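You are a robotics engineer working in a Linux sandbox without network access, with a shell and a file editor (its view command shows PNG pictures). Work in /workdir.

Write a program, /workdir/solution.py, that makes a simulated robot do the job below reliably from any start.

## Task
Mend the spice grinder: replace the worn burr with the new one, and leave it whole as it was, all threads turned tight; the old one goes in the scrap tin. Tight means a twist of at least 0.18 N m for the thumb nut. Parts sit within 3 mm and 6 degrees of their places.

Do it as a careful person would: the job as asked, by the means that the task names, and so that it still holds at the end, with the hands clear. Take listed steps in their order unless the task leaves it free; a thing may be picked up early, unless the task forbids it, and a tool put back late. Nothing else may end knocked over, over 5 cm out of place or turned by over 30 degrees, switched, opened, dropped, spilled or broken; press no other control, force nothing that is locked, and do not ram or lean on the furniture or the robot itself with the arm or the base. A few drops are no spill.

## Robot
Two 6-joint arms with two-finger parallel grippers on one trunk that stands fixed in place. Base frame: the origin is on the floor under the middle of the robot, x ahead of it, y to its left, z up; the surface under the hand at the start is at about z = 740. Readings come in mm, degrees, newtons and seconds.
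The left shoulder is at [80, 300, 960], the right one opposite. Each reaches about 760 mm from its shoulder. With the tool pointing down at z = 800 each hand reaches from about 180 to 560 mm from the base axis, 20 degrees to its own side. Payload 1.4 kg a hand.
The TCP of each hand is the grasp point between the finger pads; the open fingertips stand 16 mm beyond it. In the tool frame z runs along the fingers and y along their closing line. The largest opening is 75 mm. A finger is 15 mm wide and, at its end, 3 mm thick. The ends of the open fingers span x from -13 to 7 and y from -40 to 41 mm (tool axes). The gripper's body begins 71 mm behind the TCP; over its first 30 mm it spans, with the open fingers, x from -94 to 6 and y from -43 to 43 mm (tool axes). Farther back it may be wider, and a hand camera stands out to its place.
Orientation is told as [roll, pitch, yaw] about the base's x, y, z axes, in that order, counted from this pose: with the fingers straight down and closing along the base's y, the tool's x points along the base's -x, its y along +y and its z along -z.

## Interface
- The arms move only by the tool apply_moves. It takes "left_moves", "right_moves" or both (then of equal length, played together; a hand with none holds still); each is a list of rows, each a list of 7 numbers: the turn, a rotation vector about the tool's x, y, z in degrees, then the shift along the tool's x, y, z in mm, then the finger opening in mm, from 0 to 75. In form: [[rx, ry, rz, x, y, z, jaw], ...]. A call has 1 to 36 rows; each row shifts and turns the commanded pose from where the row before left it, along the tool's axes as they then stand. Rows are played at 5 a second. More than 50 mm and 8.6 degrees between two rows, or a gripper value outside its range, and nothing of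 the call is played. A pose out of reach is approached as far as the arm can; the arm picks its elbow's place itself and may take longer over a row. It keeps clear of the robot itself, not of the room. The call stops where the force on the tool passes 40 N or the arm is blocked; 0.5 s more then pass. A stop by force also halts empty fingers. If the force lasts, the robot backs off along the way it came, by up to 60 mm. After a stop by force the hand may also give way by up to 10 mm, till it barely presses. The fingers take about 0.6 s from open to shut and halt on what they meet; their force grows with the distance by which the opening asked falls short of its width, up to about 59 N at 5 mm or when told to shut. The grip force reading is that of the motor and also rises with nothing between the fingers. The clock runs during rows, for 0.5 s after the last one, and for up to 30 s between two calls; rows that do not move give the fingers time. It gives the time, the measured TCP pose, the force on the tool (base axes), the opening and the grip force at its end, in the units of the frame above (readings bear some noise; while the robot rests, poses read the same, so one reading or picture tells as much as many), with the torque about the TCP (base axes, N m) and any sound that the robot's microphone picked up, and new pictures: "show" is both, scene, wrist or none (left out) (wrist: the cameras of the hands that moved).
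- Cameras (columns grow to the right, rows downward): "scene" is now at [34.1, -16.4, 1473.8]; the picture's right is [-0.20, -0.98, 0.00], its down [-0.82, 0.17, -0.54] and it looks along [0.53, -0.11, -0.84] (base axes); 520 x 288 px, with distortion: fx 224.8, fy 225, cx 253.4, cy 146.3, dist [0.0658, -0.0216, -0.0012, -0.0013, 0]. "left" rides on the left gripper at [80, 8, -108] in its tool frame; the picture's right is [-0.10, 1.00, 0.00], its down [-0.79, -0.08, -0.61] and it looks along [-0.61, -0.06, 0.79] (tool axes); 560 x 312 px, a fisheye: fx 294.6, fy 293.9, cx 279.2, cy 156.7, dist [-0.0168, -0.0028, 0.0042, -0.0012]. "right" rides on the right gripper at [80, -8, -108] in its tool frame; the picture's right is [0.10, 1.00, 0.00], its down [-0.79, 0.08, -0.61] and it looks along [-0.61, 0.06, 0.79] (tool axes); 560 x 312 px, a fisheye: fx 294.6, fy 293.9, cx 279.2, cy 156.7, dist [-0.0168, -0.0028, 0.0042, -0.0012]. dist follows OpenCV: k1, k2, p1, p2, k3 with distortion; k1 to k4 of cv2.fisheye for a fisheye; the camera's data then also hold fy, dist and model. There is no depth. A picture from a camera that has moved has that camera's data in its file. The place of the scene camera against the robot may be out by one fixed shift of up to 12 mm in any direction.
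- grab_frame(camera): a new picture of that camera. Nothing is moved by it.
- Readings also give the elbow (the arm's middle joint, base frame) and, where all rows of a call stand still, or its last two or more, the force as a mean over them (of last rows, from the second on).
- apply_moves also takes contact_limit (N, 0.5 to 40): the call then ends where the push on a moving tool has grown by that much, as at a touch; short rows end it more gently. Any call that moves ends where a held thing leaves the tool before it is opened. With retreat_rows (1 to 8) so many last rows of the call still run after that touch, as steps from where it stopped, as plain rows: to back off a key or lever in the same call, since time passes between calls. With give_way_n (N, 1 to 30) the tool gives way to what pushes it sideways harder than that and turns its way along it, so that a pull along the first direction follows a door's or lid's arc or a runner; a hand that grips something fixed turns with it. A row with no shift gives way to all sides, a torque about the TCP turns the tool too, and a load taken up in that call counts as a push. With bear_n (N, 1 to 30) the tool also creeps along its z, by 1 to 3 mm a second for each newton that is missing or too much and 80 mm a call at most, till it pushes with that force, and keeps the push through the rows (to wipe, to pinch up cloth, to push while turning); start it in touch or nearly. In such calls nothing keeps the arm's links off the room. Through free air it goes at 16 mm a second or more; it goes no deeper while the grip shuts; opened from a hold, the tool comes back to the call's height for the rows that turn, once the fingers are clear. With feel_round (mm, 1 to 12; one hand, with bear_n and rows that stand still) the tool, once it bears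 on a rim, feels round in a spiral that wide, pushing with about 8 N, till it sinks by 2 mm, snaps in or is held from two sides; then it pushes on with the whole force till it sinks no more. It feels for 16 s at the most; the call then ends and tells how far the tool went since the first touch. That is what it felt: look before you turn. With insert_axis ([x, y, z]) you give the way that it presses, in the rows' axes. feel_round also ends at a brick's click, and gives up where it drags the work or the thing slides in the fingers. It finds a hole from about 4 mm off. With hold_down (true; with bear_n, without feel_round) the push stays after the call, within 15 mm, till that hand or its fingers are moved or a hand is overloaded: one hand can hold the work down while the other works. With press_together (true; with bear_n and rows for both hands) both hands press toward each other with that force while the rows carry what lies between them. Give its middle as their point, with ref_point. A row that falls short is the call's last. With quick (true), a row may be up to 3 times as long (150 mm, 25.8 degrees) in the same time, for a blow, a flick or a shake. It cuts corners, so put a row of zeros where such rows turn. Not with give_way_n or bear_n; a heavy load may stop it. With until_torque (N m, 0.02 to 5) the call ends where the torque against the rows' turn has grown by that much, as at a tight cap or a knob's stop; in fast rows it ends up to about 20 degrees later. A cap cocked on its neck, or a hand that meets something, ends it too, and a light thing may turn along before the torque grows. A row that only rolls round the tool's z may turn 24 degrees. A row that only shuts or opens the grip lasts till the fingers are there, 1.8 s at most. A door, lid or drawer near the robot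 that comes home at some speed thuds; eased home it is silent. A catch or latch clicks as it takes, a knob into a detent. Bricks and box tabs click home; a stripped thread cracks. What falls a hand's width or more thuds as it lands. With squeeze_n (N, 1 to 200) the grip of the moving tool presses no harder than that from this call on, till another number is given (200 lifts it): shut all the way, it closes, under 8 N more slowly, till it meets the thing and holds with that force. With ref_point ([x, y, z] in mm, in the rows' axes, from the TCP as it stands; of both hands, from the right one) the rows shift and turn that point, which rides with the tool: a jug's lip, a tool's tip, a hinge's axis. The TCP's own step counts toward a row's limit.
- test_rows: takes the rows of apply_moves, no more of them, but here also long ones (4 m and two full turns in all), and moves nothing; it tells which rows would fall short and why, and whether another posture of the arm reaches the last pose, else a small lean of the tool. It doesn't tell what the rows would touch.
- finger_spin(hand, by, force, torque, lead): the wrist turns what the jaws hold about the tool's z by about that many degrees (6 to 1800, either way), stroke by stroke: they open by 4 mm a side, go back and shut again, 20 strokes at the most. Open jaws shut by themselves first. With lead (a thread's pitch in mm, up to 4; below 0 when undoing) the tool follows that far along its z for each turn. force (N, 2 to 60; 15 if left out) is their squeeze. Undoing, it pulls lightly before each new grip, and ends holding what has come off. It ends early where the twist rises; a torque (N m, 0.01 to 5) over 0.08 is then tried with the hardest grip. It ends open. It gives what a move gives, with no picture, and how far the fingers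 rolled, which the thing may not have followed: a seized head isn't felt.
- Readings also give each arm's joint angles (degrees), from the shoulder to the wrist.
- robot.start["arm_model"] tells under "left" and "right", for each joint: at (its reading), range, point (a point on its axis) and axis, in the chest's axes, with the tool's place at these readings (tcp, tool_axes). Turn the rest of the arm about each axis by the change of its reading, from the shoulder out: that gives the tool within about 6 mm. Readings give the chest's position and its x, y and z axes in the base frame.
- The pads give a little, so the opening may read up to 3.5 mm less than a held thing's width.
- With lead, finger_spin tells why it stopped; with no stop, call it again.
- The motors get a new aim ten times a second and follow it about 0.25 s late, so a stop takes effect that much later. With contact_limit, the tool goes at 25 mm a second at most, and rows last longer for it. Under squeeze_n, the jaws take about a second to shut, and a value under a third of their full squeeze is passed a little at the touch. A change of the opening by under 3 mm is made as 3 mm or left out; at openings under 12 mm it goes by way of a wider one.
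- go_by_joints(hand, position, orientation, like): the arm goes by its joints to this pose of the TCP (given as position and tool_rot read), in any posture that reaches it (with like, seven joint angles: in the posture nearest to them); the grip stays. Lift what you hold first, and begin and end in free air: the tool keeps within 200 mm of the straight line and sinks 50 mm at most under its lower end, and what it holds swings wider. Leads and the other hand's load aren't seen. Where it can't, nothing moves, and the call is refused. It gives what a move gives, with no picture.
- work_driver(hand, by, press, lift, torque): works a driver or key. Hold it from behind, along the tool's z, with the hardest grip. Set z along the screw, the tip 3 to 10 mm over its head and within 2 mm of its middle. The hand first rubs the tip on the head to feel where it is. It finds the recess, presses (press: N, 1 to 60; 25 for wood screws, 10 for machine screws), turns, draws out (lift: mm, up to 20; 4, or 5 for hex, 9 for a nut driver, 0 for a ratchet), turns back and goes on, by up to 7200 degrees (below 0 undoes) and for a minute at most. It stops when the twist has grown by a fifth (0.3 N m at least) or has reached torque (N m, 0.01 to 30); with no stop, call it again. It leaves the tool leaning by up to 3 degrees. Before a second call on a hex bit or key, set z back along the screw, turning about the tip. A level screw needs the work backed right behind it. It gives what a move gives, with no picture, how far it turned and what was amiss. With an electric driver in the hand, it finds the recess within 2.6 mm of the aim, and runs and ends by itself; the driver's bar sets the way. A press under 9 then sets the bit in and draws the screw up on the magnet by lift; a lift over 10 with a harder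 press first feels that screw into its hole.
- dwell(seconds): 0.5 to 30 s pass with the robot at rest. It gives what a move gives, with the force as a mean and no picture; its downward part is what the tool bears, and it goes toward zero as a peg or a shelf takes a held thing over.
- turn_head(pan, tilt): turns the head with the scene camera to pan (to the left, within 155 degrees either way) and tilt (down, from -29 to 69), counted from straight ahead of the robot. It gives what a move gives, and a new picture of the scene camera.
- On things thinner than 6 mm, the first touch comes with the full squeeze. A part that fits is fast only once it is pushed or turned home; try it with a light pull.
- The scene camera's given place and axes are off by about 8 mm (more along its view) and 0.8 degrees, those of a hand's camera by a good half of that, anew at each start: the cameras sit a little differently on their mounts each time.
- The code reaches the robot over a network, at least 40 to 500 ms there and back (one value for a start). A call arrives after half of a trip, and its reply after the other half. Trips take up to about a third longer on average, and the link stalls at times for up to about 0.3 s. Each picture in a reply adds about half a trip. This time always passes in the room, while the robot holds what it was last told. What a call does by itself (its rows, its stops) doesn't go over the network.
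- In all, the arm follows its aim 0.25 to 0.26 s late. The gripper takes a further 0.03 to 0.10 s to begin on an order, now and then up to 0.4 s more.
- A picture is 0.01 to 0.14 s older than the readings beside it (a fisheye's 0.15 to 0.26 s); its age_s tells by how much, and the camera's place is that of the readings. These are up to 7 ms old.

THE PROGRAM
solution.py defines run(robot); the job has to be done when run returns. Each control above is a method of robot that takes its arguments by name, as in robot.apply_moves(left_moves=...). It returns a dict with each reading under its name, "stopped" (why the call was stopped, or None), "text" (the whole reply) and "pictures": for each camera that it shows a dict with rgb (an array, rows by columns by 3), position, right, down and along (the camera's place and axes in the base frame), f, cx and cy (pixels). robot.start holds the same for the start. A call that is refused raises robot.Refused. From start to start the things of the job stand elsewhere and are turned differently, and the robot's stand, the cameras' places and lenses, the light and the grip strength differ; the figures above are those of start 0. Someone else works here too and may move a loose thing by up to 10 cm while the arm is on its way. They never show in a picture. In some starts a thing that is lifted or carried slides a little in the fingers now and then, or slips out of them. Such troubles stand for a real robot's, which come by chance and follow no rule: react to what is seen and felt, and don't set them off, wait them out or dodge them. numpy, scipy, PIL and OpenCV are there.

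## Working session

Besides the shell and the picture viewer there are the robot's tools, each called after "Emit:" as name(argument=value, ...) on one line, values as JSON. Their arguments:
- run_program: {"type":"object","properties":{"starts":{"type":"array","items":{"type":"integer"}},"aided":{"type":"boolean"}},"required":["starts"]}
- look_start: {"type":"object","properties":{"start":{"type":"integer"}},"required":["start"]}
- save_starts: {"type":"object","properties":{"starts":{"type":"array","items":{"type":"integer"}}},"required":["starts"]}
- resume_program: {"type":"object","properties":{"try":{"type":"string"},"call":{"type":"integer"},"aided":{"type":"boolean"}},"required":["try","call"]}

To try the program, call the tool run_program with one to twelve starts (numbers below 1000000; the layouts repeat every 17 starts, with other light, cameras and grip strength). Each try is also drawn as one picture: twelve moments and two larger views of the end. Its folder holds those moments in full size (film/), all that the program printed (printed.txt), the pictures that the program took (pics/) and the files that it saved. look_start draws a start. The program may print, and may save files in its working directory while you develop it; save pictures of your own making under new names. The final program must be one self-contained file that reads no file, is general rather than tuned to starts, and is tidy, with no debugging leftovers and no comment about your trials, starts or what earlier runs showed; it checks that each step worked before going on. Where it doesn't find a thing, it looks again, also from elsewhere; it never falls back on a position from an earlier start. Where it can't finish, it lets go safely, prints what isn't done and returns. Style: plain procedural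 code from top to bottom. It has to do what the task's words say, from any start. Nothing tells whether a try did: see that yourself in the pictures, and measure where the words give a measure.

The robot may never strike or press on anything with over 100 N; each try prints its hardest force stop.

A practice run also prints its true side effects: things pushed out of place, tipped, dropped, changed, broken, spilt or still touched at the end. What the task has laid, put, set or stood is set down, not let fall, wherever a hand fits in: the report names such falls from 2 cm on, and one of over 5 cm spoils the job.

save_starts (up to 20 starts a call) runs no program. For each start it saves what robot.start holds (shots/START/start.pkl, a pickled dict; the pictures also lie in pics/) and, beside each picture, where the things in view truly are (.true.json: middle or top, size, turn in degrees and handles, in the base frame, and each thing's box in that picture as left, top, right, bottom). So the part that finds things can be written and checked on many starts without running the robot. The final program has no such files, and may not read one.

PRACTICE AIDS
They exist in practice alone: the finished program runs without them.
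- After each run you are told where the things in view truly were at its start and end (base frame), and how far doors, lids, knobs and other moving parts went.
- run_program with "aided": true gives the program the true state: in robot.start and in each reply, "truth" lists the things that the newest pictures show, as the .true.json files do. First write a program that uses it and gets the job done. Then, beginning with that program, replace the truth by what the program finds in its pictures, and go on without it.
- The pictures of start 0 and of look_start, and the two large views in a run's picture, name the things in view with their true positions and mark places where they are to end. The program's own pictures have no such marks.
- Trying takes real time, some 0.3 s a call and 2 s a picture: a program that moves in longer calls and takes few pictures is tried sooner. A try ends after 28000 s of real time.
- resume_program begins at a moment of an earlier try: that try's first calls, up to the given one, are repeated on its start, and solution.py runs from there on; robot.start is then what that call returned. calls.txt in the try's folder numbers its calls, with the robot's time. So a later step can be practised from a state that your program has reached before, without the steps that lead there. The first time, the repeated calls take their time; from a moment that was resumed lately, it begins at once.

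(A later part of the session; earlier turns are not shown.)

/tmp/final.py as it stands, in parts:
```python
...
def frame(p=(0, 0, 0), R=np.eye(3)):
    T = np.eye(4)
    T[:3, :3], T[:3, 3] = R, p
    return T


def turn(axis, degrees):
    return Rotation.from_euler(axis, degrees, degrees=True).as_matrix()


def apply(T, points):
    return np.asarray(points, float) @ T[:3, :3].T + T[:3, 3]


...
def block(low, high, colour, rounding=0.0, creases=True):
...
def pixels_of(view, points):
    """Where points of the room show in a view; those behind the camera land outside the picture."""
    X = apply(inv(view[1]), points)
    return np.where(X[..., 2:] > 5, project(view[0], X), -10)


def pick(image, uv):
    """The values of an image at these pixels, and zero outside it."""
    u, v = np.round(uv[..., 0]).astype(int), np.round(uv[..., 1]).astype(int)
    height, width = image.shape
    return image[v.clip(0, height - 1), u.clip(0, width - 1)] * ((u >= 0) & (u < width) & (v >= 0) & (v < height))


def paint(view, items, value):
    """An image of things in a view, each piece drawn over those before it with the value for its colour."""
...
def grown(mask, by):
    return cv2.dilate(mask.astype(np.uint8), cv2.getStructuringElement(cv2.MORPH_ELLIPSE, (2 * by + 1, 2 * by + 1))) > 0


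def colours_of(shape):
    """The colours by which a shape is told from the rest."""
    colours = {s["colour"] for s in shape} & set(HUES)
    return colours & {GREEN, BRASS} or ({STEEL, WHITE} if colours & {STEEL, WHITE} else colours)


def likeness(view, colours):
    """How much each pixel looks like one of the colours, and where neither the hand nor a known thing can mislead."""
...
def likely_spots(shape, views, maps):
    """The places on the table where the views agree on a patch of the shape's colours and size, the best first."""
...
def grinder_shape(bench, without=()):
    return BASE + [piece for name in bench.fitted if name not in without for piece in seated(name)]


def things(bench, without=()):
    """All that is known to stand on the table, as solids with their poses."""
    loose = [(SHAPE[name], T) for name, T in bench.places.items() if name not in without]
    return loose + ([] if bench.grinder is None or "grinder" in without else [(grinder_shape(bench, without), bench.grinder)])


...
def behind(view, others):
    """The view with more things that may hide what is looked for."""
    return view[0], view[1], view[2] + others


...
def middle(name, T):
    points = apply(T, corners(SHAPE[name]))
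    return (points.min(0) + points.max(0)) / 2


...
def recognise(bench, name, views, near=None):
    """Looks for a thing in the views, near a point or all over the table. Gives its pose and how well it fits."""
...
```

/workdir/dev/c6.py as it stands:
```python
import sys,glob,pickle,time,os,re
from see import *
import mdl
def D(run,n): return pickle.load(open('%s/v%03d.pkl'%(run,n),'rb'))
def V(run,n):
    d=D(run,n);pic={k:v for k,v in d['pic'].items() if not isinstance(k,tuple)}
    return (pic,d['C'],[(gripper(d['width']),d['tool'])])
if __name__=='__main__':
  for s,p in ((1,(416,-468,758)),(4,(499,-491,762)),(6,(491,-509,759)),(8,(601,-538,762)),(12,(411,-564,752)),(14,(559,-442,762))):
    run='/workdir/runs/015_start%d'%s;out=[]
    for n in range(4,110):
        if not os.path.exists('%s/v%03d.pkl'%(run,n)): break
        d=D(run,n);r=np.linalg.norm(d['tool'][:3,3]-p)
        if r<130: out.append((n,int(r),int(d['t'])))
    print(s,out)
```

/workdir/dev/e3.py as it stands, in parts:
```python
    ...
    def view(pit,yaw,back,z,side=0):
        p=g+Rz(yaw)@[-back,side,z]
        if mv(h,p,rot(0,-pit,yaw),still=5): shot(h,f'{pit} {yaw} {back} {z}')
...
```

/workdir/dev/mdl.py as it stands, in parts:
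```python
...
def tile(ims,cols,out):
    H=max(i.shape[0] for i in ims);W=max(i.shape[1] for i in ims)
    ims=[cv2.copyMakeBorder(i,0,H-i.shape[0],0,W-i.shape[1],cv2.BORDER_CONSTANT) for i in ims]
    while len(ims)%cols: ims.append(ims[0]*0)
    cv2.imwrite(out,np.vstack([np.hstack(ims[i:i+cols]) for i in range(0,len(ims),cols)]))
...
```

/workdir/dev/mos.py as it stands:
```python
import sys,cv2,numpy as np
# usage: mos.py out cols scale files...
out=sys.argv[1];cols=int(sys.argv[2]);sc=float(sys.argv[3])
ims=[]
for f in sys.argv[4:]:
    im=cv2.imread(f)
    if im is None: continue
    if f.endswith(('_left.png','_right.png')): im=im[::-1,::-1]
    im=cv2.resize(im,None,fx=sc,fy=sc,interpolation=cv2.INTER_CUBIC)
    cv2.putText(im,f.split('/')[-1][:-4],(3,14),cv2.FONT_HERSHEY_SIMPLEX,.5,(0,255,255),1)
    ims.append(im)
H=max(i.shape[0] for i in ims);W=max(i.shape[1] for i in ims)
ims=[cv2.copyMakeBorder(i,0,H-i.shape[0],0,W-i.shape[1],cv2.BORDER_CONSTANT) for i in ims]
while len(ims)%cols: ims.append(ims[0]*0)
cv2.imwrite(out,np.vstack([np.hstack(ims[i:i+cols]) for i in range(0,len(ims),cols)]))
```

View /tmp/a.png

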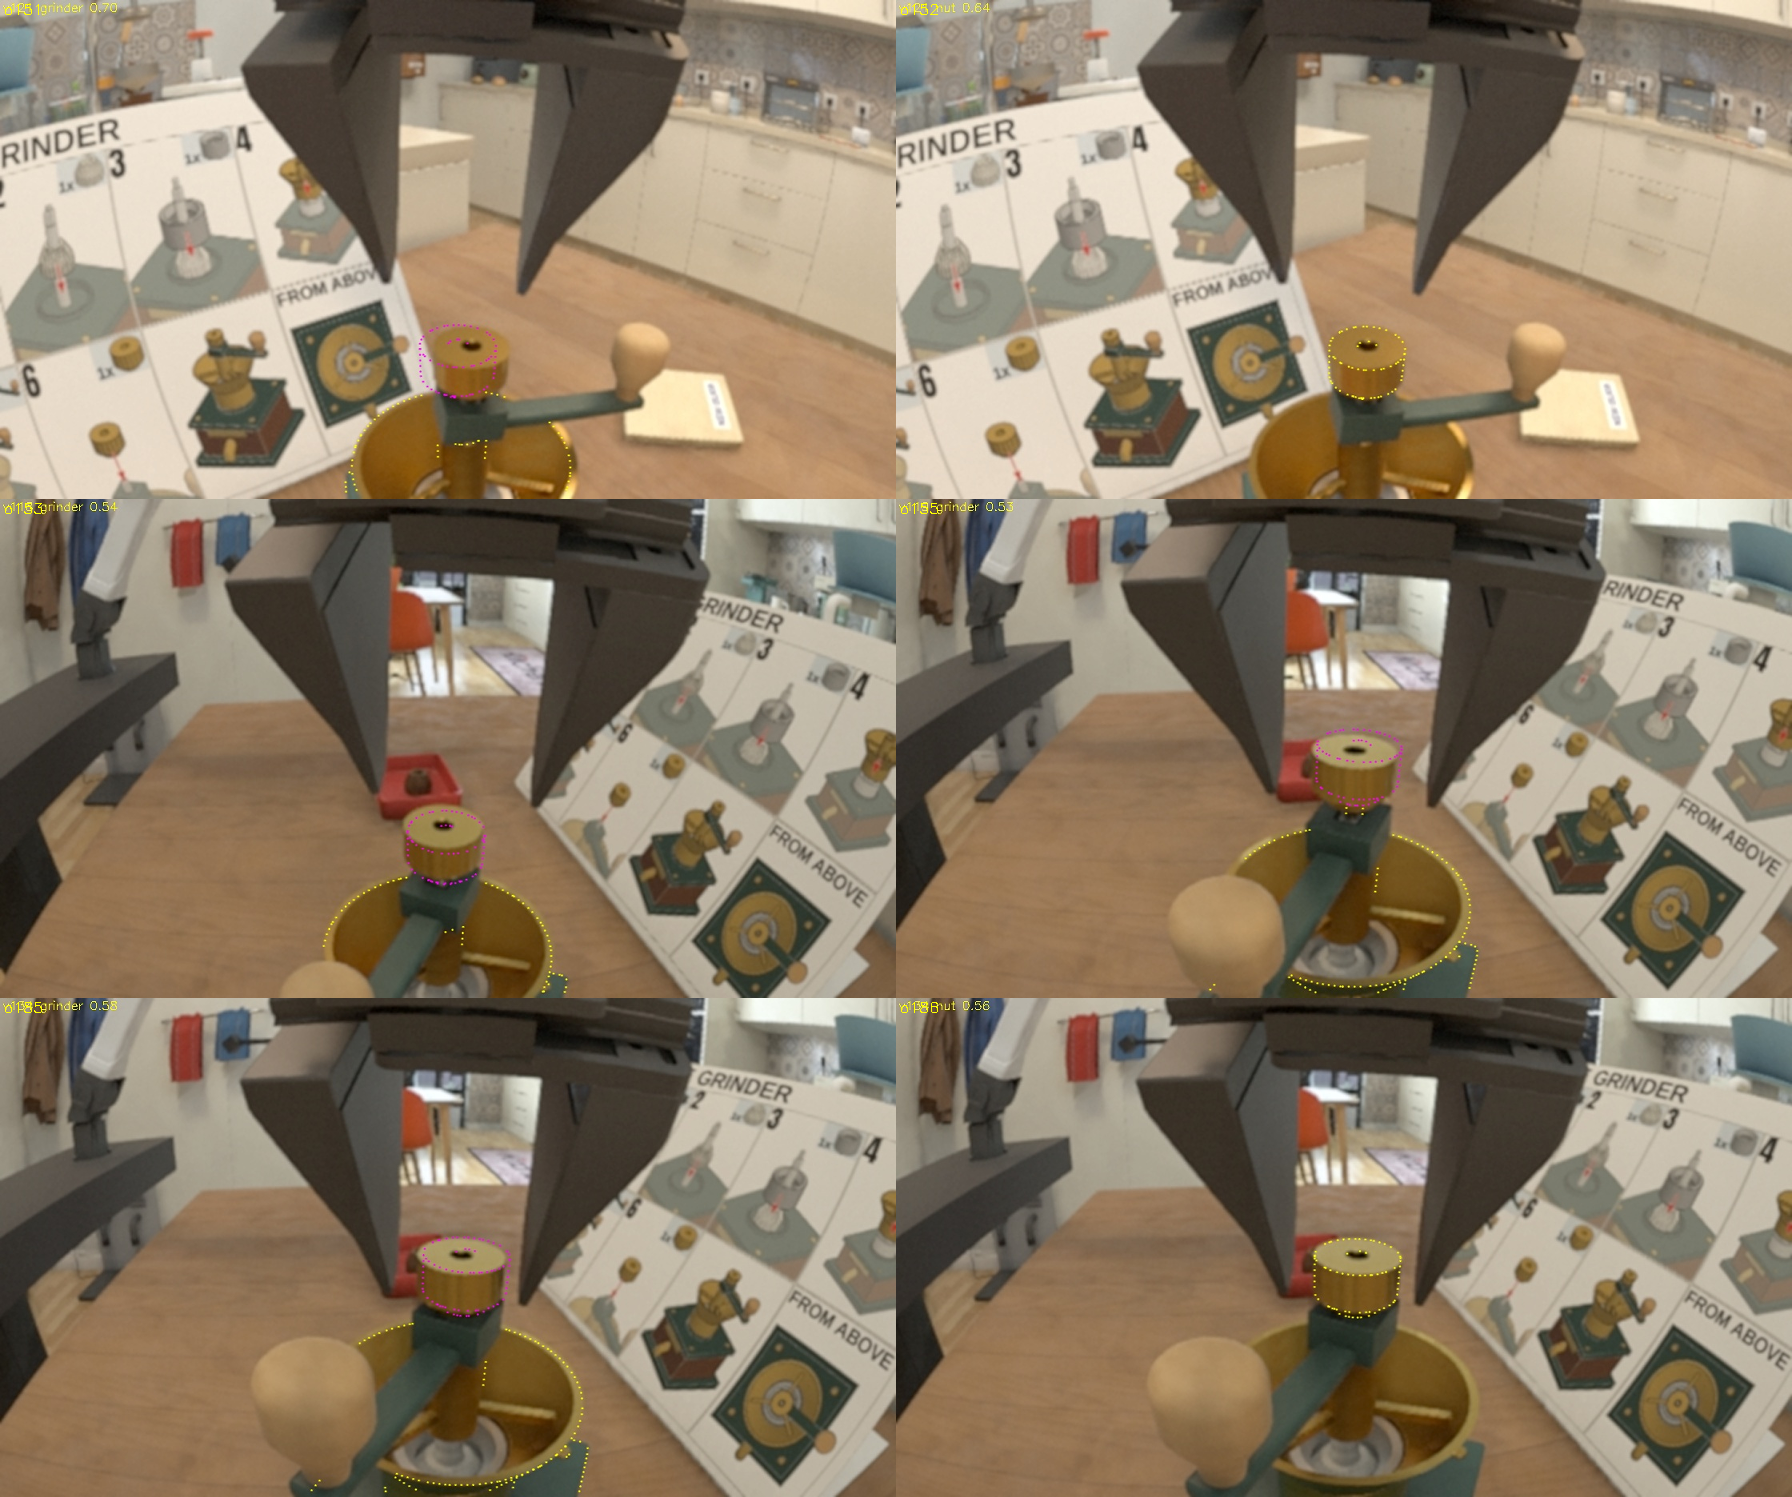

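```bash
cd /workdir/dev; cat > h1.py <<'E'
from c6 import *
import json
def lay(s):
    th={}
    for f in glob.glob('/workdir/shots/%d/pics/*.true.json'%(s%17)):
        for x in json.load(open(f))['things']:
            if 'centre' in x: th.setdefault(x['name'],x)
    return th
def hue_of(view):
    pic=view[0];hand=grown(paint(view,view[2][:1],lambda c:1),3)
    uv=pixels_of(view,TABLE_GRID[16:76,30:190].reshape(-1,3));uv=uv[pick(~hand,uv)].round().astype(int)
    logs=np.log(cv2.GaussianBlur(pic['rgb'].astype(np.float32),(0,0),.8)+10)
    med=np.median(logs[uv[:,1],uv[:,0]],axis=0)
    return (logs-med)@np.array([[1/3,1/3,1/3],[1,-1,0],[0,1,-1]]).T,hand,np.exp(med)-10
if __name__=='__main__':
  for run in sorted(glob.glob('/workdir/runs/01[57]_start*')):
    s=int(run.split('start')[-1]);th=lay(s);b=th['spares board'];B=frame([*b['centre'][:2],740],turn('z',b['yaw']))
    rows=[]
    for n in range(12,34):
        if not os.path.exists('%s/v%03d.pkl'%(run,n)): break
        d=D(run,n)
        if d['tool'][2,3]<970: continue
        v=V(run,n);h,hand,med=hue_of(v)
        m=paint(v,[([block((-35,-40,9),(35,40,10),PALE)],B)],lambda c:1)>0;m&=~hand
        if m.sum()>400: rows.append(np.r_[np.median(h[m],0),med,np.median(v[0]['rgb'][m],0)])
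    if rows: print(s,len(rows),np.array(rows).min(0)[:3],np.array(rows).max(0)[:3],np.median(rows,0)[3:].round(),[int(x) for x in b['centre']])
E
python3 h1.py; python3 - <<'E'
import pickle
for s in range(17):
    d=pickle.load(open('/workdir/shots/%d/start.pkl'%s,'rb'));print(s,d['left_position'],d['left_tool_rot'],d['right_position'])
E
```

```text
1 4 [ 0.65 -0.26 -0.16] [ 0.68 -0.24 -0.13] [134.  93.  56. 217. 198. 146.] [450, -410, 745]
12 7 [ 0.65 -0.27 -0.16] [ 0.7  -0.25 -0.12] [140.  97.  60. 227. 205. 152.] [458, -461, 745]
14 4 [ 0.67 -0.22 -0.12] [ 0.74 -0.21 -0.09] [118.  79.  49. 212. 180. 132.] [575, -412, 745]
4 7 [ 0.59 -0.23 -0.13] [ 0.68 -0.21 -0.1 ] [140.  93.  58. 223. 189. 137.] [478, -481, 745]
6 4 [ 0.65 -0.21 -0.1 ] [ 0.71 -0.19 -0.06] [114.  75.  43. 198. 166. 109.] [526, -445, 745]
8 2 [ 0.61 -0.21 -0.09] [ 0.74 -0.21 -0.09] [137.  89.  55. 234. 193. 134.] [550, -510, 745]
19 3 [ 0.63 -0.21 -0.1 ] [ 0.71 -0.2  -0.08] [114.  79.  49. 197. 171. 119.] [521, -528, 745]
20 7 [ 0.66 -0.33 -0.19] [ 0.71 -0.29 -0.17] [157. 106.  63. 240. 227. 169.] [507, -487, 745]
22 4 [ 0.65 -0.22 -0.12] [ 0.7  -0.2  -0.08] [123.  78.  44. 209. 168. 113.] [467, -397, 745]
24 7 [ 0.63 -0.35 -0.15] [ 0.68 -0.3  -0.12] [171. 114.  72. 255. 245. 181.] [450, -460, 745]
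26 4 [ 0.67 -0.22 -0.11] [ 0.71 -0.21 -0.07] [131.  86.  53. 224. 189. 136.] [471, -379, 745]
27 7 [ 0.74 -0.23 -0.12] [ 0.77 -0.22 -0.1 ] [111.  75.  46. 206. 181. 129.] [506, -463, 745]
28 4 [ 0.66 -0.24 -0.14] [ 0.75 -0.22 -0.1 ] [134.  91.  56. 224. 196. 142.] [450, -410, 745]
30 8 [ 0.68 -0.26 -0.11] [ 0.74 -0.21 -0.07] [143.  97.  61. 250. 216. 156.] [473, -375, 745]
32 4 [ 0.67 -0.24 -0.12] [ 0.74 -0.23 -0.08] [132.  89.  55. 222. 192. 140.] [533, -476, 745]
33 3 [ 0.65 -0.2  -0.11] [ 0.73 -0.2  -0.1 ] [134.  89.  56. 237. 199. 145.] [574, -627, 745]
0 [397.1, 297.1, 883.2] [-0.6, -0.2, -1.0] [302.2, -302.9, 882.3]
1 [397.4, 300.5, 882.9] [0.1, -0.1, -0.6] [397.2, -304.1, 883.3]
2 [397.7, 299.0, 883.1] [-0.2, -0.2, -0.8] [229.8, -610.7, 877.7]
3 [395.2, 296.2, 890.0] [-0.7, 0.4, -0.8] [397.1, -299.7, 883.1]
4 [397.5, 303.5, 882.9] [0.3, -0.1, -0.2] [220.9, -615.2, 878.3]
5 [396.5, 300.1, 886.9] [0.7, 0.0, -1.0] [305.8, -304.2, 882.8]
6 [397.9, 302.9, 883.1] [0.4, -0.3, -0.4] [306.0, -302.5, 882.7]
7 [397.2, 299.5, 883.0] [0.6, -0.1, -1.0] [397.0, -299.8, 883.0]
8 [397.1, 298.0, 883.3] [0.1, -0.1, -1.0] [305.4, -301.5, 882.2]
9 [396.4, 303.9, 883.0] [0.6, 0.1, -0.3] [396.8, -304.0, 883.1]
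10 [396.3, 302.6, 885.1] [0.5, 0.1, -0.4] [497.4, -300.5, 872.7]
11 [398.2, 303.6, 883.5] [0.4, -0.4, -0.4] [396.9, -301.4, 882.4]
12 [396.7, 305.3, 883.0] [0.8, -0.1, -0.2] [220.7, -610.2, 885.8]
13 [397.4, 304.5, 888.1] [0.6, -0.1, -0.1] [396.4, -305.1, 883.2]
14 [397.2, 301.5, 882.7] [0.6, -0.1, -0.7] [397.1, -299.7, 882.8]
15 [397.2, 297.9, 882.9] [-0.6, -0.1, -0.7] [223.4, -616.0, 884.8]
16 [396.7, 303.3, 882.7] [0.1, 0.0, -0.2] [306.0, -300.2, 882.3]
```

```bash
cd /workdir/dev; cat > h2.py <<'E'
from h1 import *
names={GREEN:'GREEN',BRASS:'BRASS',STEEL:'STEEL',WHITE:'WHITE',DARK:'DARK',RED:'RED',PALE:'PALE'}
data={c:{} for c in names}
for run in sorted(glob.glob('/workdir/runs/01[57]_start*')):
    s=int(run.split('start')[-1]);cps=sorted(glob.glob(run+'/cp_*.pkl'));L=[pickle.load(open(f,'rb')) for f in cps]
    th=lay(s)
    for k in range(1,len(L)):
        n0=L[k][1][0];n1=L[k+1][1][0] if k+1<len(L) else n0+20
        b0=L[k][3][0];b1=L[k+1][3][0] if k+1<len(L) else b0
        if k==1:
            b0=b1
            if b0.grinder is None:
                b0=SimpleNamespace(grinder=None,fitted=[],places={'board':frame([*th['spares board']['centre'][:2],740],turn('z',th['spares board']['yaw']))})
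                if th['new burr']['tilt']<3: b0.places['new burr']=frame([*th['new burr']['centre'][:2],750])
                b1=b0
            else: b0=b1=SimpleNamespace(grinder=b1.grinder,fitted=b1.fitted,places={n:T for n,T in b1.places.items() if n!='nut'})
        for n in range(n0+1,min(n1+1,n0+30)):
            if not os.path.exists('%s/v%03d.pkl'%(run,n)): break
            v=V(run,n);h,hand,med=hue_of(v);d=D(run,n)
            if d['ctx'].get('held'): hand|=grown(paint(v,[(SHAPE[d['ctx']['held']],d['tool']@d['ctx']['grip'])],lambda c:1),5)
            items=[(nm,SHAPE[nm],T) for nm,T in b0.places.items() if nm in b1.places and np.allclose(T[:3,3],b1.places[nm][:3,3],atol=4)]
            for nm,shape,T in items:
                X=apply(inv(v[1]),T[:3,3])
                if X[2]<50 or np.linalg.norm(X)>420: continue
                rest=[(sh,P) for m,sh,P in items if m!=nm and m!='board']+([(grinder_shape(b0),b0.grinder)] if b0.grinder is not None else [])
                if nm=='worn burr': rest=[]
                hid=hand|grown(paint(v,rest,lambda c:1),4)
                img=paint(v,[([p for p in shape if p['colour']!=BORE],T)],lambda c:c or 0)
                for c in names:
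                    m=~grown(img!=c,2)&~hid
                    if m.sum()>40: data[c].setdefault((s,nm),[]).append(h[m][::max(m.sum()//100,1)])
pickle.dump(data,open('/tmp/hues.pkl','wb'))
for c in names:
    print(names[c],HUES[c])
    for key,l in sorted(data[c].items()):
        a=np.vstack(l);print('  ',key,len(l),np.median(a,0),np.percentile(a,15,0),np.percentile(a,85,0))
E
python3 h2.py | cut -c1-120 | awk '/^BRASS/{b=1} /^STEEL/{b=0} !(b && NR%2==0)'
```

```text
GREEN ((-0.55, -0.48, -0.2), (0.4, 0.11, 0.09))
   (1, 'crank') 17 [-0.14 -0.19 -0.09] [-0.76 -0.43 -0.16] [0.16 0.02 0.07]
   (4, 'crank') 12 [-0.42 -0.29 -0.12] [-1.25 -0.47 -0.21] [-0.1  -0.08 -0.03]
   (6, 'crank') 17 [-0.28 -0.3  -0.11] [-1.   -0.44 -0.22] [ 0.   -0.02 -0.01]
   (8, 'crank') 7 [-0.32 -0.35 -0.18] [-0.47 -0.43 -0.22] [-0.07 -0.03 -0.03]
   (12, 'crank') 32 [-0.28 -0.16 -0.06] [-0.93 -0.38 -0.17] [0.08 0.01 0.16]
   (14, 'crank') 14 [-0.36 -0.32 -0.14] [-0.95 -0.48 -0.23] [-0.03 -0.12 -0.04]
   (19, 'crank') 13 [-0.38 -0.32 -0.17] [-1.17 -0.46 -0.24] [-0.1  -0.14 -0.06]
   (22, 'crank') 20 [-0.17 -0.14 -0.08] [-0.82 -0.42 -0.18] [0.3  0.   0.25]
   (24, 'crank') 6 [-0.41 -0.48 -0.22] [-1.17 -0.54 -0.26] [-0.21 -0.26 -0.11]
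   (26, 'crank') 29 [-0.34 -0.24 -0.13] [-0.85 -0.46 -0.22] [0.03 0.07 0.6 ]
   (28, 'crank') 15 [-0.47 -0.05  0.12] [-0.9  -0.33 -0.07] [0.06 0.15 0.76]
   (30, 'crank') 16 [-0.31 -0.21 -0.09] [-1.   -0.39 -0.19] [-0.03 -0.    0.  ]
   (32, 'crank') 11 [-0.34 -0.3  -0.19] [-0.93 -0.48 -0.27] [-0.02 -0.07 -0.04]
   (33, 'crank') 7 [-0.46 -0.31 -0.14] [-1.24 -0.38 -0.21] [ 0.02 -0.15 -0.09]
   (1, 'hopper') 8 [-0.86  0.14  0.66] [-0.98  0.02  0.39] [-0.47  0.19  0.8 ]
   (4, 'hopper') 13 [-0.63  0.09  0.63] [-0.96 -0.04  0.35] [-0.2   0.19  0.8 ]
   (6, 'hopper') 17 [-0.63  0.13  0.59] [-0.97 -0.02  0.11] [0.01 0.22 0.77]
   (8, 'nut') 26 [-0.14 -0.03  0.29] [-0.72 -0.12  0.08] [0.11 0.21 0.76]
   (12, 'nut') 19 [-0.25 -0.02  0.25] [-0.81 -0.15  0.04] [0.17 0.2  0.81]
   (14, 'nut') 35 [-0.22  0.02  0.34] [-0.74 -0.06  0.02] [0.03 0.22 0.81]
   (19, 'nut') 15 [-0.29  0.03  0.51] [-0.82 -0.16  0.16] [0.26 0.22 0.79]
   (22, 'nut') 15 [-0.03 -0.07  0.24] [-0.69 -0.17 -0.04] [0.5  0.22 0.76]
   (26, 'hopper') 17 [-0.66  0.15  0.61] [-0.89 -0.02  0.26] [-0.2   0.2   0.88]
   (28, 'hopper') 12 [-0.71  0.14  0.74] [-0.84 -0.09  0.53] [-0.36  0.18  0.82]
   (30, 'nut') 24 [-0.09 -0.05  0.19] [-0.62 -0.16 -0.05] [0.27 0.19 0.68]
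   (32, 'nut') 25 [-0.27 -0.08  0.34] [-0.68 -0.13  0.16] [-0.05  0.07  0.61]
STEEL ((-0.2, -0.21, -0.17), (0.4, 0.06, 0.06))
   (1, 'ring') 4 [-0.26 -0.14 -0.13] [-0.88 -0.2  -0.21] [0.45 0.   0.02]
   (6, 'ring') 9 [-0.29 -0.1  -0.13] [-0.91 -0.19 -0.2 ] [0.36 0.01 0.04]
   (8, 'ring') 1 [-0.04 -0.19 -0.19] [-0.81 -0.23 -0.22] [ 0.18 -0.03 -0.02]
   (12, 'ring') 5 [-0.03 -0.15 -0.18] [-0.3  -0.19 -0.23] [ 0.23 -0.03 -0.06]
   (24, 'ring') 2 [ 0.13 -0.26 -0.2 ] [-0.08 -0.29 -0.22] [ 0.54 -0.19 -0.14]
   (26, 'ring') 4 [-0.18 -0.16 -0.13] [-0.86 -0.21 -0.21] [ 0.38 -0.04 -0.02]
   (30, 'ring') 1 [-0.18 -0.15 -0.15] [-0.27 -0.2  -0.22] [ 0.28 -0.14 -0.14]
   (33, 'ring') 2 [-0.26 -0.21 -0.21] [-0.54 -0.26 -0.26] [ 0.14 -0.06 -0.09]
WHITE ((0.45, -0.27, -0.26), (0.3, 0.05, 0.06))
   (1, 'new burr') 13 [ 0.51 -0.24 -0.26] [ 0.22 -0.29 -0.32] [ 0.71 -0.19 -0.19]
   (4, 'new burr') 15 [ 0.49 -0.23 -0.11] [ 0.12 -0.31 -0.21] [ 0.67 -0.03 -0.02]
   (6, 'new burr') 14 [ 0.39 -0.22 -0.23] [ 0.02 -0.3  -0.32] [ 0.69 -0.11 -0.12]
   (8, 'new burr') 8 [ 0.49 -0.23 -0.2 ] [ 0.23 -0.26 -0.25] [ 0.76 -0.2  -0.15]
   (12, 'new burr') 13 [ 0.23 -0.22 -0.23] [ 0.02 -0.28 -0.3 ] [ 0.57 -0.01  0.02]
   (14, 'new burr') 7 [ 0.42 -0.23 -0.19] [ 0.2  -0.24 -0.23] [ 0.67 -0.16 -0.15]
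   (19, 'new burr') 17 [ 0.42 -0.24 -0.23] [ 0.24 -0.28 -0.28] [ 0.59 -0.21 -0.17]
   (22, 'new burr') 13 [ 0.39 -0.21 -0.2 ] [ 0.12 -0.25 -0.25] [ 0.6  -0.17 -0.14]
   (24, 'new burr') 6 [ 0.64 -0.29 -0.27] [ 0.4  -0.36 -0.3 ] [ 0.76 -0.24 -0.2 ]
   (26, 'new burr') 16 [ 0.37 -0.24 -0.24] [ 0.1  -0.28 -0.29] [ 0.61 -0.19 -0.19]
   (27, 'new burr') 5 [ 0.5  -0.2  -0.17] [ 0.24 -0.27 -0.27] [ 0.71 -0.14 -0.08]
   (28, 'new burr') 10 [ 0.44 -0.22 -0.19] [ 0.13 -0.26 -0.26] [ 0.67 -0.19 -0.12]
   (30, 'new burr') 15 [ 0.4  -0.22 -0.21] [ 0.19 -0.25 -0.26] [ 0.59 -0.19 -0.14]
   (32, 'new burr') 8 [ 0.31 -0.23 -0.21] [ 0.06 -0.26 -0.26] [ 0.56 -0.08 -0.05]
   (33, 'new burr') 8 [ 0.38 -0.23 -0.22] [ 0.01 -0.27 -0.28] [ 0.55 -0.18 -0.16]
DARK ((-1.1, -0.04, 0.0), (0.25, 0.08, 0.09))
   (1, 'worn burr') 7 [-0.59  0.38 -0.07] [-0.79  0.07 -0.17] [-0.39  0.78  0.02]
   (4, 'worn burr') 14 [-0.52  0.77 -0.06] [-0.71  0.12 -0.13] [-0.28  0.85  0.01]
   (6, 'worn burr') 14 [-0.49  0.38 -0.09] [-0.68  0.06 -0.18] [-0.16  0.76 -0.01]
   (8, 'worn burr') 5 [-0.44  0.14 -0.04] [-0.6   0.05 -0.12] [-0.21  0.49  0.01]
   (12, 'worn burr') 11 [-0.39  0.39 -0.14] [-0.61  0.04 -0.2 ] [ 0.03  0.81 -0.03]
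   (14, 'worn burr') 7 [-0.62  0.27 -0.05] [-0.86  0.06 -0.13] [-0.4   0.78  0.  ]
   (19, 'worn burr') 13 [-0.39  0.35 -0.06] [-0.62  0.07 -0.13] [-0.06  0.79  0.02]
   (22, 'worn burr') 6 [-0.53  0.5  -0.07] [-0.76  0.11 -0.16] [-0.21  0.79  0.02]
   (24, 'worn burr') 30 [-0.51 -0.01  0.02] [-0.75 -0.44 -0.09] [-0.2   0.54  0.17]
   (26, 'worn burr') 8 [-0.6   0.54 -0.1 ] [-0.77  0.08 -0.16] [-0.42  0.8  -0.  ]
   (28, 'worn burr') 8 [-0.65  0.51 -0.11] [-0.81  0.07 -0.18] [-0.41  0.81  0.01]
   (30, 'worn burr') 2 [-0.63  0.48 -0.12] [-0.73  0.06 -0.16] [-0.45  0.76  0.01]
   (32, 'worn burr') 12 [-0.5   0.68 -0.08] [-0.73  0.12 -0.15] [-0.24  0.83  0.02]
   (33, 'worn burr') 4 [-0.43  0.44 -0.13] [-0.63  0.03 -0.21] [ 0.08  0.83 -0.05]
RED ((-0.4, 0.78, -0.13), (0.35, 0.2, 0.1))
   (1, 'tin') 13 [-0.63  0.75 -0.15] [-0.95  0.28 -0.22] [-0.29  0.88 -0.04]
   (4, 'tin') 26 [-0.5   0.77 -0.09] [-0.9   0.51 -0.16] [-0.17  0.84 -0.01]
   (6, 'tin') 25 [-0.52  0.73 -0.1 ] [-0.91  0.12 -0.18] [-0.2   0.81 -0.03]
   (8, 'tin') 21 [-0.44  0.75 -0.11] [-0.8   0.46 -0.17] [-0.14  0.86 -0.01]
   (12, 'tin') 19 [-0.55  0.67 -0.1 ] [-1.02  0.05 -0.2 ] [-0.14  0.87 -0.01]
   (14, 'tin') 11 [nan nan nan] [nan nan nan] [nan nan nan]
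   (19, 'tin') 27 [-0.45  0.72 -0.09] [-0.86  0.32 -0.16] [-0.08  0.86  0.  ]
   (22, 'tin') 13 [-0.62  0.77 -0.11] [-0.93  0.56 -0.18] [-0.28  0.83 -0.04]
   (24, 'tin') 47 [-0.37  0.53 -0.05] [-0.74  0.2  -0.16] [-0.02  0.79  0.05]
   (26, 'tin') 13 [-0.61  0.76 -0.12] [-0.95  0.51 -0.2 ] [-0.25  0.86 -0.04]
   (28, 'tin') 16 [-0.57  0.69 -0.15] [-0.99  0.07 -0.23] [-0.21  0.85 -0.03]
   (30, 'tin') 21 [-0.57  0.71 -0.14] [-1.    0.2  -0.19] [-0.28  0.87 -0.06]
   (32, 'tin') 25 [-0.48  0.77 -0.11] [-0.83  0.35 -0.17] [-0.17  0.85 -0.02]
   (33, 'tin') 27 [-0.64  0.8  -0.11] [-1.03  0.43 -0.17] [-0.24  0.97 -0.03]
PALE ((0.72, -0.2, -0.06), (0.15, 0.05, 0.06))
   (1, 'board') 24 [ 0.59 -0.2  -0.09] [ 0.23 -0.25 -0.15] [ 0.69 -0.14 -0.02]
   (4, 'board') 28 [ 0.64 -0.21 -0.02] [ 0.31 -0.25 -0.11] [ 0.83 -0.15  0.03]
   (6, 'board') 56 [ 0.62 -0.18 -0.06] [ 0.31 -0.2  -0.1 ] [ 0.8  -0.1   0.03]
   (8, 'board') 35 [ 0.58 -0.17 -0.04] [ 0.06 -0.2  -0.07] [ 0.74 -0.09  0.01]
   (12, 'board') 56 [ 0.63 -0.22 -0.1 ] [ 0.45 -0.25 -0.14] [ 0.8  -0.16  0.  ]
   (14, 'board') 20 [ 0.33 -0.13 -0.02] [-0.36 -0.18 -0.07] [0.77 0.01 0.04]
   (19, 'board') 34 [ 0.62 -0.19 -0.06] [ 0.46 -0.22 -0.09] [ 0.68 -0.16 -0.02]
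   (20, 'board') 1 [ 0.68 -0.28 -0.14] [ 0.01 -0.3  -0.15] [ 0.71 -0.11 -0.01]
   (22, 'board') 35 [ 0.64 -0.18 -0.05] [ 0.27 -0.19 -0.09] [ 0.7  -0.13  0.02]
   (24, 'board') 17 [ 0.65 -0.29 -0.08] [ 0.49 -0.35 -0.14] [ 0.72 -0.2  -0.04]
   (26, 'board') 24 [ 0.59 -0.17 -0.04] [-0.05 -0.2  -0.09] [ 0.76 -0.1   0.03]
   (27, 'board') 5 [ 0.74 -0.16 -0.03] [ 0.4  -0.23 -0.12] [ 0.82 -0.12  0.03]
   (28, 'board') 20 [ 0.55 -0.18 -0.05] [ 0.15 -0.23 -0.12] [ 0.83 -0.12  0.03]
   (30, 'board') 30 [ 0.65 -0.18 -0.07] [ 0.41 -0.23 -0.09] [ 0.75 -0.14 -0.01]
   (32, 'board') 44 [ 0.65 -0.22 -0.09] [ 0.48 -0.26 -0.11] [ 0.72 -0.18 -0.05]
   (33, 'board') 16 [ 0.65 -0.17 -0.05] [ 0.17 -0.2  -0.12] [ 0.77 -0.08  0.03]
numpy/_core/fromnumeric.py:3860: RuntimeWarning: Mean of empty slice.
  return _methods._mean(a, axis=axis, dtype=dtype,
numpy/_core/_methods.py:136: RuntimeWarning: invalid value encountered in divide
  ret = um.true_divide(
```

```bash
cd /workdir/dev; cat > h3.py <<'E'
from h1 import *
import find,see,dbg
L=[]
find.log=lambda *a:L.append(' '.join(map(str,a)));see.log=lambda *a:None;dbg.draws=lambda *a:None
def sets(run):
    out=[];cur=[]
    for n in range(8,60):
        if not os.path.exists('%s/v%03d.pkl'%(run,n)): break
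        d=D(run,n);T=d['tool'];r=np.linalg.norm(T[:2,3]-[60,-300])
        if T[2,3]>974 and T[2,2]<-.95 and min(abs(r-x) for x in(310,250,350))<6: cur.append(n)
        else:
            if len(cur)>2: out.append(cur)
            cur=[]
    return out
def case(run):
    s=int(run.split('start')[-1]);th=lay(s)
    bench=SimpleNamespace(grinder=frame([*th['thumb nut']['centre'][:2],740],turn('z',th['thumb nut']['yaw'])),fitted=["worn burr","ring","hopper","crank","nut"],places={},lost=[])
    return s,th,bench
if __name__=='__main__':
  runs=sorted(glob.glob('/workdir/runs/01[57]_start*'));only=[a for a in sys.argv[1:] if a.isdigit()]
  for run in runs:
    s,th,bench=case(run)
    if only and str(s) not in only: continue
    for ns in sets(run)[:3 if s in(20,24,27) else 1]:
        views=[V(run,n) for n in ns[:5]];bench.places={};line='%d %s'%(s,ns[:5]);t=time.time()
        for name,true in (('tin','scrap tin'),('board','spares board'),('new burr','new burr')):
            L.clear();T,fit=recognise(bench,name,views);bench.places[name]=T
            line+=' | %s %.2f err %.0f'%(name,fit,np.linalg.norm(middle(name,T)[:2]-th[true]['centre'][:2]))
            if 'v' in sys.argv: print('\n'.join(L))
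        print(line,'%.0fs'%(time.time()-t),flush=True)
E
timeout 560 python3 h3.py
```

```text
1 [16, 17, 18, 19] | tin 0.72 err 13 | board 0.50 err 2 | new burr 0.70 err 3 16s
12 [13, 14, 15, 16] | tin 0.73 err 10 | board 0.48 err 3 | new burr 0.65 err 3 20s
14 [15, 16, 17, 18] | tin 0.71 err 7 | board 0.60 err 3 | new burr 0.63 err 6 17s
4 [29, 30, 31, 32] | tin 0.73 err 6 | board 0.55 err 0 | new burr 0.62 err 68 18s
6 [16, 17, 18, 19] | tin 0.73 err 10 | board 0.62 err 1 | new burr 0.68 err 2 16s
8 [15, 16, 17, 18] | tin 0.77 err 6 | board 0.64 err 2 | new burr 0.74 err 7 15s
20 [16, 17, 18, 19] | tin 0.77 err 11 | board 0.32 err 339 | new burr 0.64 err 9 15s
20 [29, 30, 31, 32] | tin 0.73 err 10 | board 0.35 err 367 | new burr 0.73 err 7 14s
20 [36, 37, 38, 39, 40] | tin 0.76 err 10 | board 0.27 err 290 | new burr 0.66 err 5 13s
22 [15, 16, 17, 18] | tin 0.74 err 10 | board 0.66 err 1 | new burr 0.74 err 2 12s
24 [16, 17, 18, 19] | tin 0.69 err 5 | board 0.36 err 354 | new burr 0.72 err 5 12s
24 [29, 30, 31, 32] | tin 0.71 err 5 | board 0.37 err 372 | new burr 0.72 err 5 11s
24 [44, 45, 46, 47] | tin 0.69 err 2 | board 0.38 err 356 | new burr 0.71 err 5 11s
26 [16, 17, 18, 19] | tin 0.73 err 14 | board 0.68 err 1 | new burr 0.73 err 4 12s
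27 [15, 16, 17, 18] | tin 0.72 err 8 | board 0.63 err 3 | new burr 0.53 err 86 11s
27 [28, 29, 30, 31] | tin 0.70 err 8 | board 0.61 err 2 | new burr 0.48 err 525 12s
27 [35, 36, 37, 38] | tin 0.73 err 5 | board 0.66 err 2 | new burr 0.51 err 86 12s
28 [16, 17, 18, 19] | tin 0.67 err 9 | board 0.65 err 2 | new burr 0.68 err 4 14s
30 [15, 16, 17, 18, 19] | tin 0.68 err 9 | board 0.67 err 1 | new burr 0.66 err 2 19s
32 [16, 17, 18, 19] | tin 0.72 err 7 | board 0.62 err 3 | new burr 0.67 err 4 15s
33 [15, 16, 17, 18] | tin 0.73 err 4 | board 0.64 err 8 | new burr 0.78 err 12 15s
```

```bash
cd /workdir/dev; cat > h4.py <<'E'
from h3 import *
run=sys.argv[1];name=sys.argv[2];ns=[int(a) for a in sys.argv[3:]]
s,th,bench=case(run);views=[V(run,n) for n in ns]
if name=='new burr': bench.places['board']=recognise(bench,'board',views)[0]
views=[behind(v,things(bench,[name])) for v in views]
maps=[likeness(v,colours_of(SHAPE[name])) for v in views]
print([p[:2] for p in likely_spots(SHAPE[name],views,maps)[:8]],th['new burr']['centre'],th['spares board']['centre'])
ims=[]
for v,(like,clear) in zip(views,maps):
    ims+=[v[0]['rgb'][::-1,::-1,::-1],np.dstack([like*255,like*255,np.where(clear,like*255,90)]).astype(np.uint8)[::-1,::-1]]
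mdl.tile([np.ascontiguousarray(i) for i in ims],4 if len(ns)>2 else 2,'/tmp/a.png')
E
python3 h4.py ../runs/017_start27 "new burr" 15 16 17 18
```

```text
[array([ 555., -440.]), array([ 660., -235.]), array([ 470., -460.]), array([695., -65.]), array([ 675., -165.]), array([ 685., -125.]), array([ 775., -265.]), array([ 735., -255.])] [550.0, -437.0, 762.0] [506.0, -463.0, 745.0]
```

View /tmp/a.png

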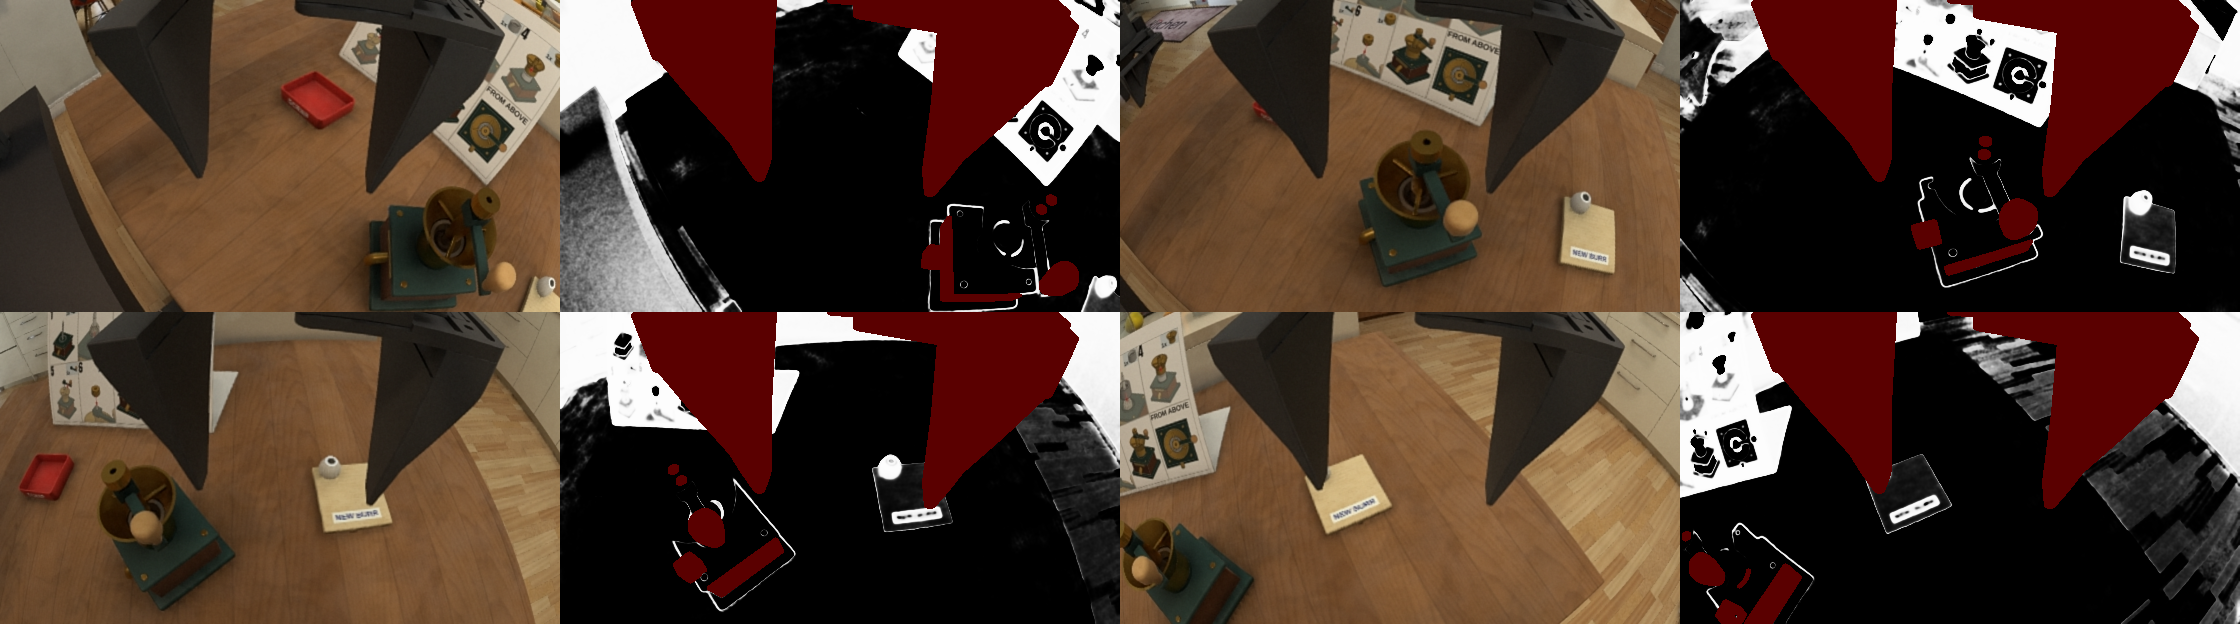

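```bash
cd /workdir/dev; cat > h5.py <<'E'
from h1 import *
for s in range(17):
    th=lay(s);g=np.array(th['thumb nut']['centre'][:2])
    l=[x for n,x in th.items() if 'leaflet' in n][0]
    print(s,g,'leaf',np.array(l['centre'][:2])-g,l['centre'][2],l['yaw'],l['size'],'| burr',np.array(th['new burr']['centre'][:2])-g,'board',np.array(th['spares board']['centre'][:2])-g,int(th['spares board']['yaw']),'tin',np.array(th['scrap tin']['centre'][:2])-g)
print(l)
E
python3 h5.py; python3 mos.py /tmp/a.png 3 1.2 ../shots/{0,3,10,13,7,16}/pics/*scene.png
```

```text
0 [ 424. -258.] leaf [284.  -9.] 873.0 -91.0 [420.0, 193.0, 265.0] | burr [ -13. -277.] board [  30. -227.] -86 tin [121. 346.]
1 [ 476. -156.] leaf [194.   9.] 873.0 -86.0 [420.0, 193.0, 265.0] | burr [ -61. -315.] board [ -26. -254.] -90 tin [109. 344.]Traceback (most recent call last):
  File "/workdir/dev/h5.py", line 4, in <module>
    l=[x for n,x in th.items() if 'leaflet' in n][0]
      ~~~~~~~~~~~~~~~~~~~~~~~~~~~~~~~~~~~~~~~~~~~^^^
IndexError: list index out of range
```

View /tmp/a.png

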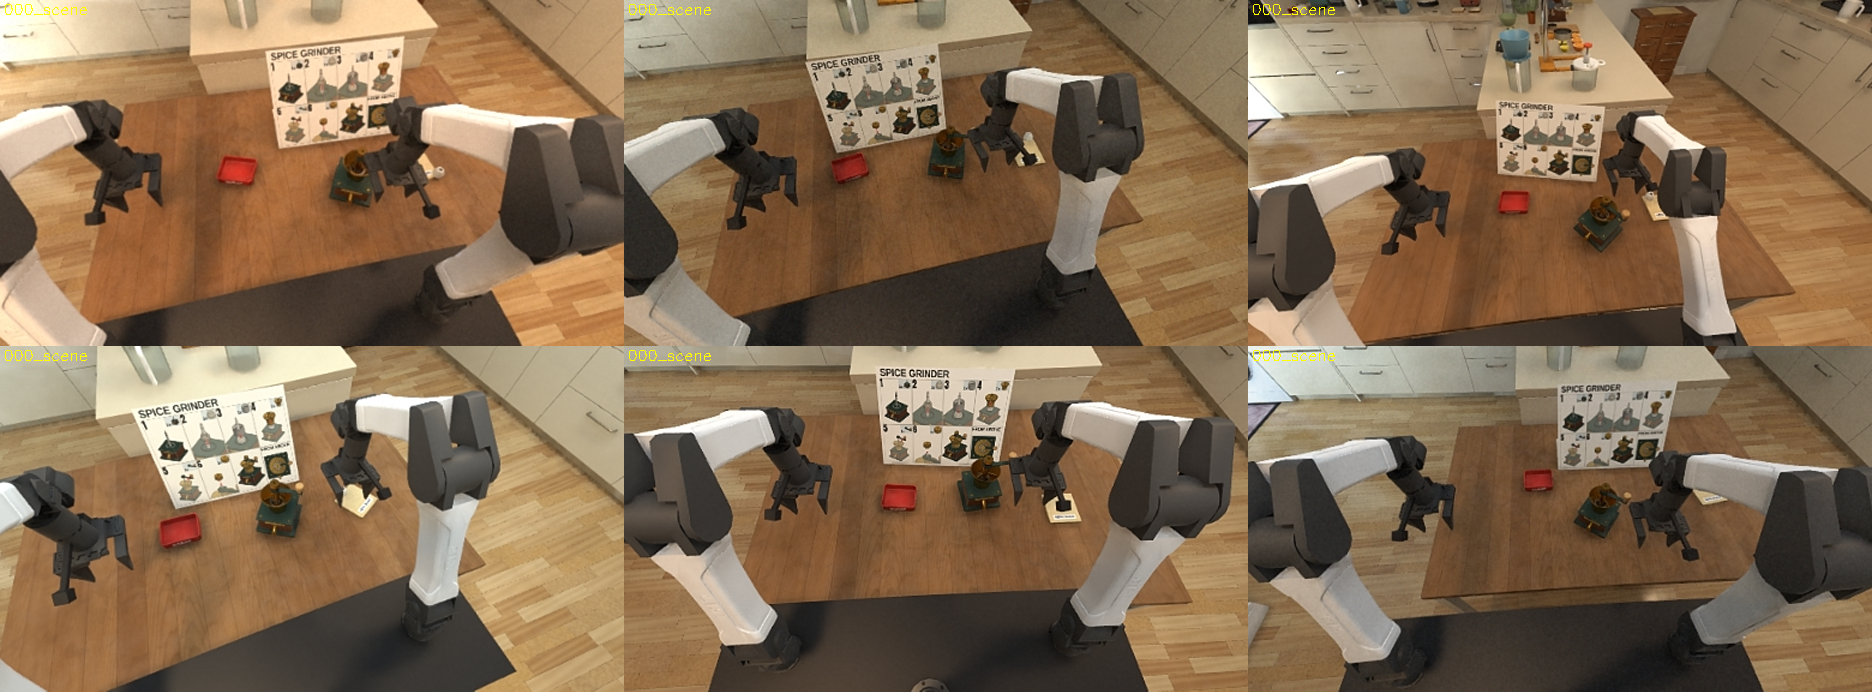

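```bash
cd /workdir/dev; cat > h5.py <<'E'
from h1 import *
for s in range(17):
    th=lay(s);g=np.array(th['thumb nut']['centre'][:2])
    l=[x for n,x in th.items() if 'leaflet' in n]
    l=l[0] if l else dict(centre=[0,0,0],yaw=0,size=0)
    print(s,g,'leaf',np.array(l['centre'][:2]),l['yaw'],'| burr',np.array(th['new burr']['centre'][:2]),'board',np.array(th['spares board']['centre'][:2]),int(th['spares board']['yaw']),'tin',np.array(th['scrap tin']['centre'][:2]))
print(l)
E
python3 h5.py; grep -h -i leaflet ../runs/017_start19/*.txt | head -3
```

```text
0 [ 424. -258.] leaf [ 708. -267.] -91.0 | burr [ 411. -535.] board [ 454. -485.] -86 tin [545.  88.]
1 [ 476. -156.] leaf [ 670. -147.] -86.0 | burr [ 415. -471.] board [ 450. -410.] -90 tin [585. 188.]
2 [ 542. -263.] leaf [0 0] 0 | burr [ 534. -492.] board [ 521. -528.] -55 tin [569.  90.]
3 [ 528. -193.] leaf [0 0] 0 | burr [ 570. -520.] board [ 507. -487.] -93 tin [572. 143.]
4 [ 496. -269.] leaf [0 0] 0 | burr [ 438. -514.] board [ 478. -481.] -85 tin [575.  97.]
5 [ 480. -166.] leaf [ 726. -134.] -99.0 | burr [ 449. -442.] board [ 467. -397.] -117 tin [565. 187.]
6 [ 460. -233.] leaf [0 0] 0 | burr [ 491. -510.] board [ 526. -445.] -57 tin [565. 157.]
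7 [ 519. -196.] leaf [748. -83.] -95.0 | burr [ 515. -443.] board [ 450. -460.] -90 tin [512.  74.]
8 [ 483. -210.] leaf [0 0] 0 | burr [ 600. -541.] board [ 550. -510.] -90 tin [636.  61.]
9 [ 484. -157.] leaf [0 0] 0 | burr [ 424. -426.] board [ 471. -379.] -82 tin [531. 204.]
10 [ 438. -210.] leaf [791. -68.] -102.0 | burr [ 550. -437.] board [ 506. -463.] -89 tin [576.  85.]
11 [ 456. -162.] leaf [746. -96.] -80.0 | burr [ 494. -405.] board [ 450. -410.] -90 tin [532. 154.]
12 [ 387. -228.] leaf [0 0] 0 | burr [ 478. -521.] board [ 458. -461.] -87 tin [574. 145.]
13 [ 493. -112.] leaf [730. -20.] -93.0 | burr [ 514. -342.] board [ 473. -375.] -58 tin [549. 186.]
14 [ 499. -139.] leaf [0 0] 0 | burr [ 559. -442.] board [ 575. -412.] -97 tin [629. 153.]
15 [ 528. -272.] leaf [0 0] 0 | burr [ 506. -516.] board [ 533. -476.] -90 tin [588.  76.]
16 [ 484. -193.] leaf [0 0] 0 | burr [ 583. -660.] board [ 574. -627.] -81 tin [670.  12.]
{'centre': [0, 0, 0], 'yaw': 0, 'size': 0}
```

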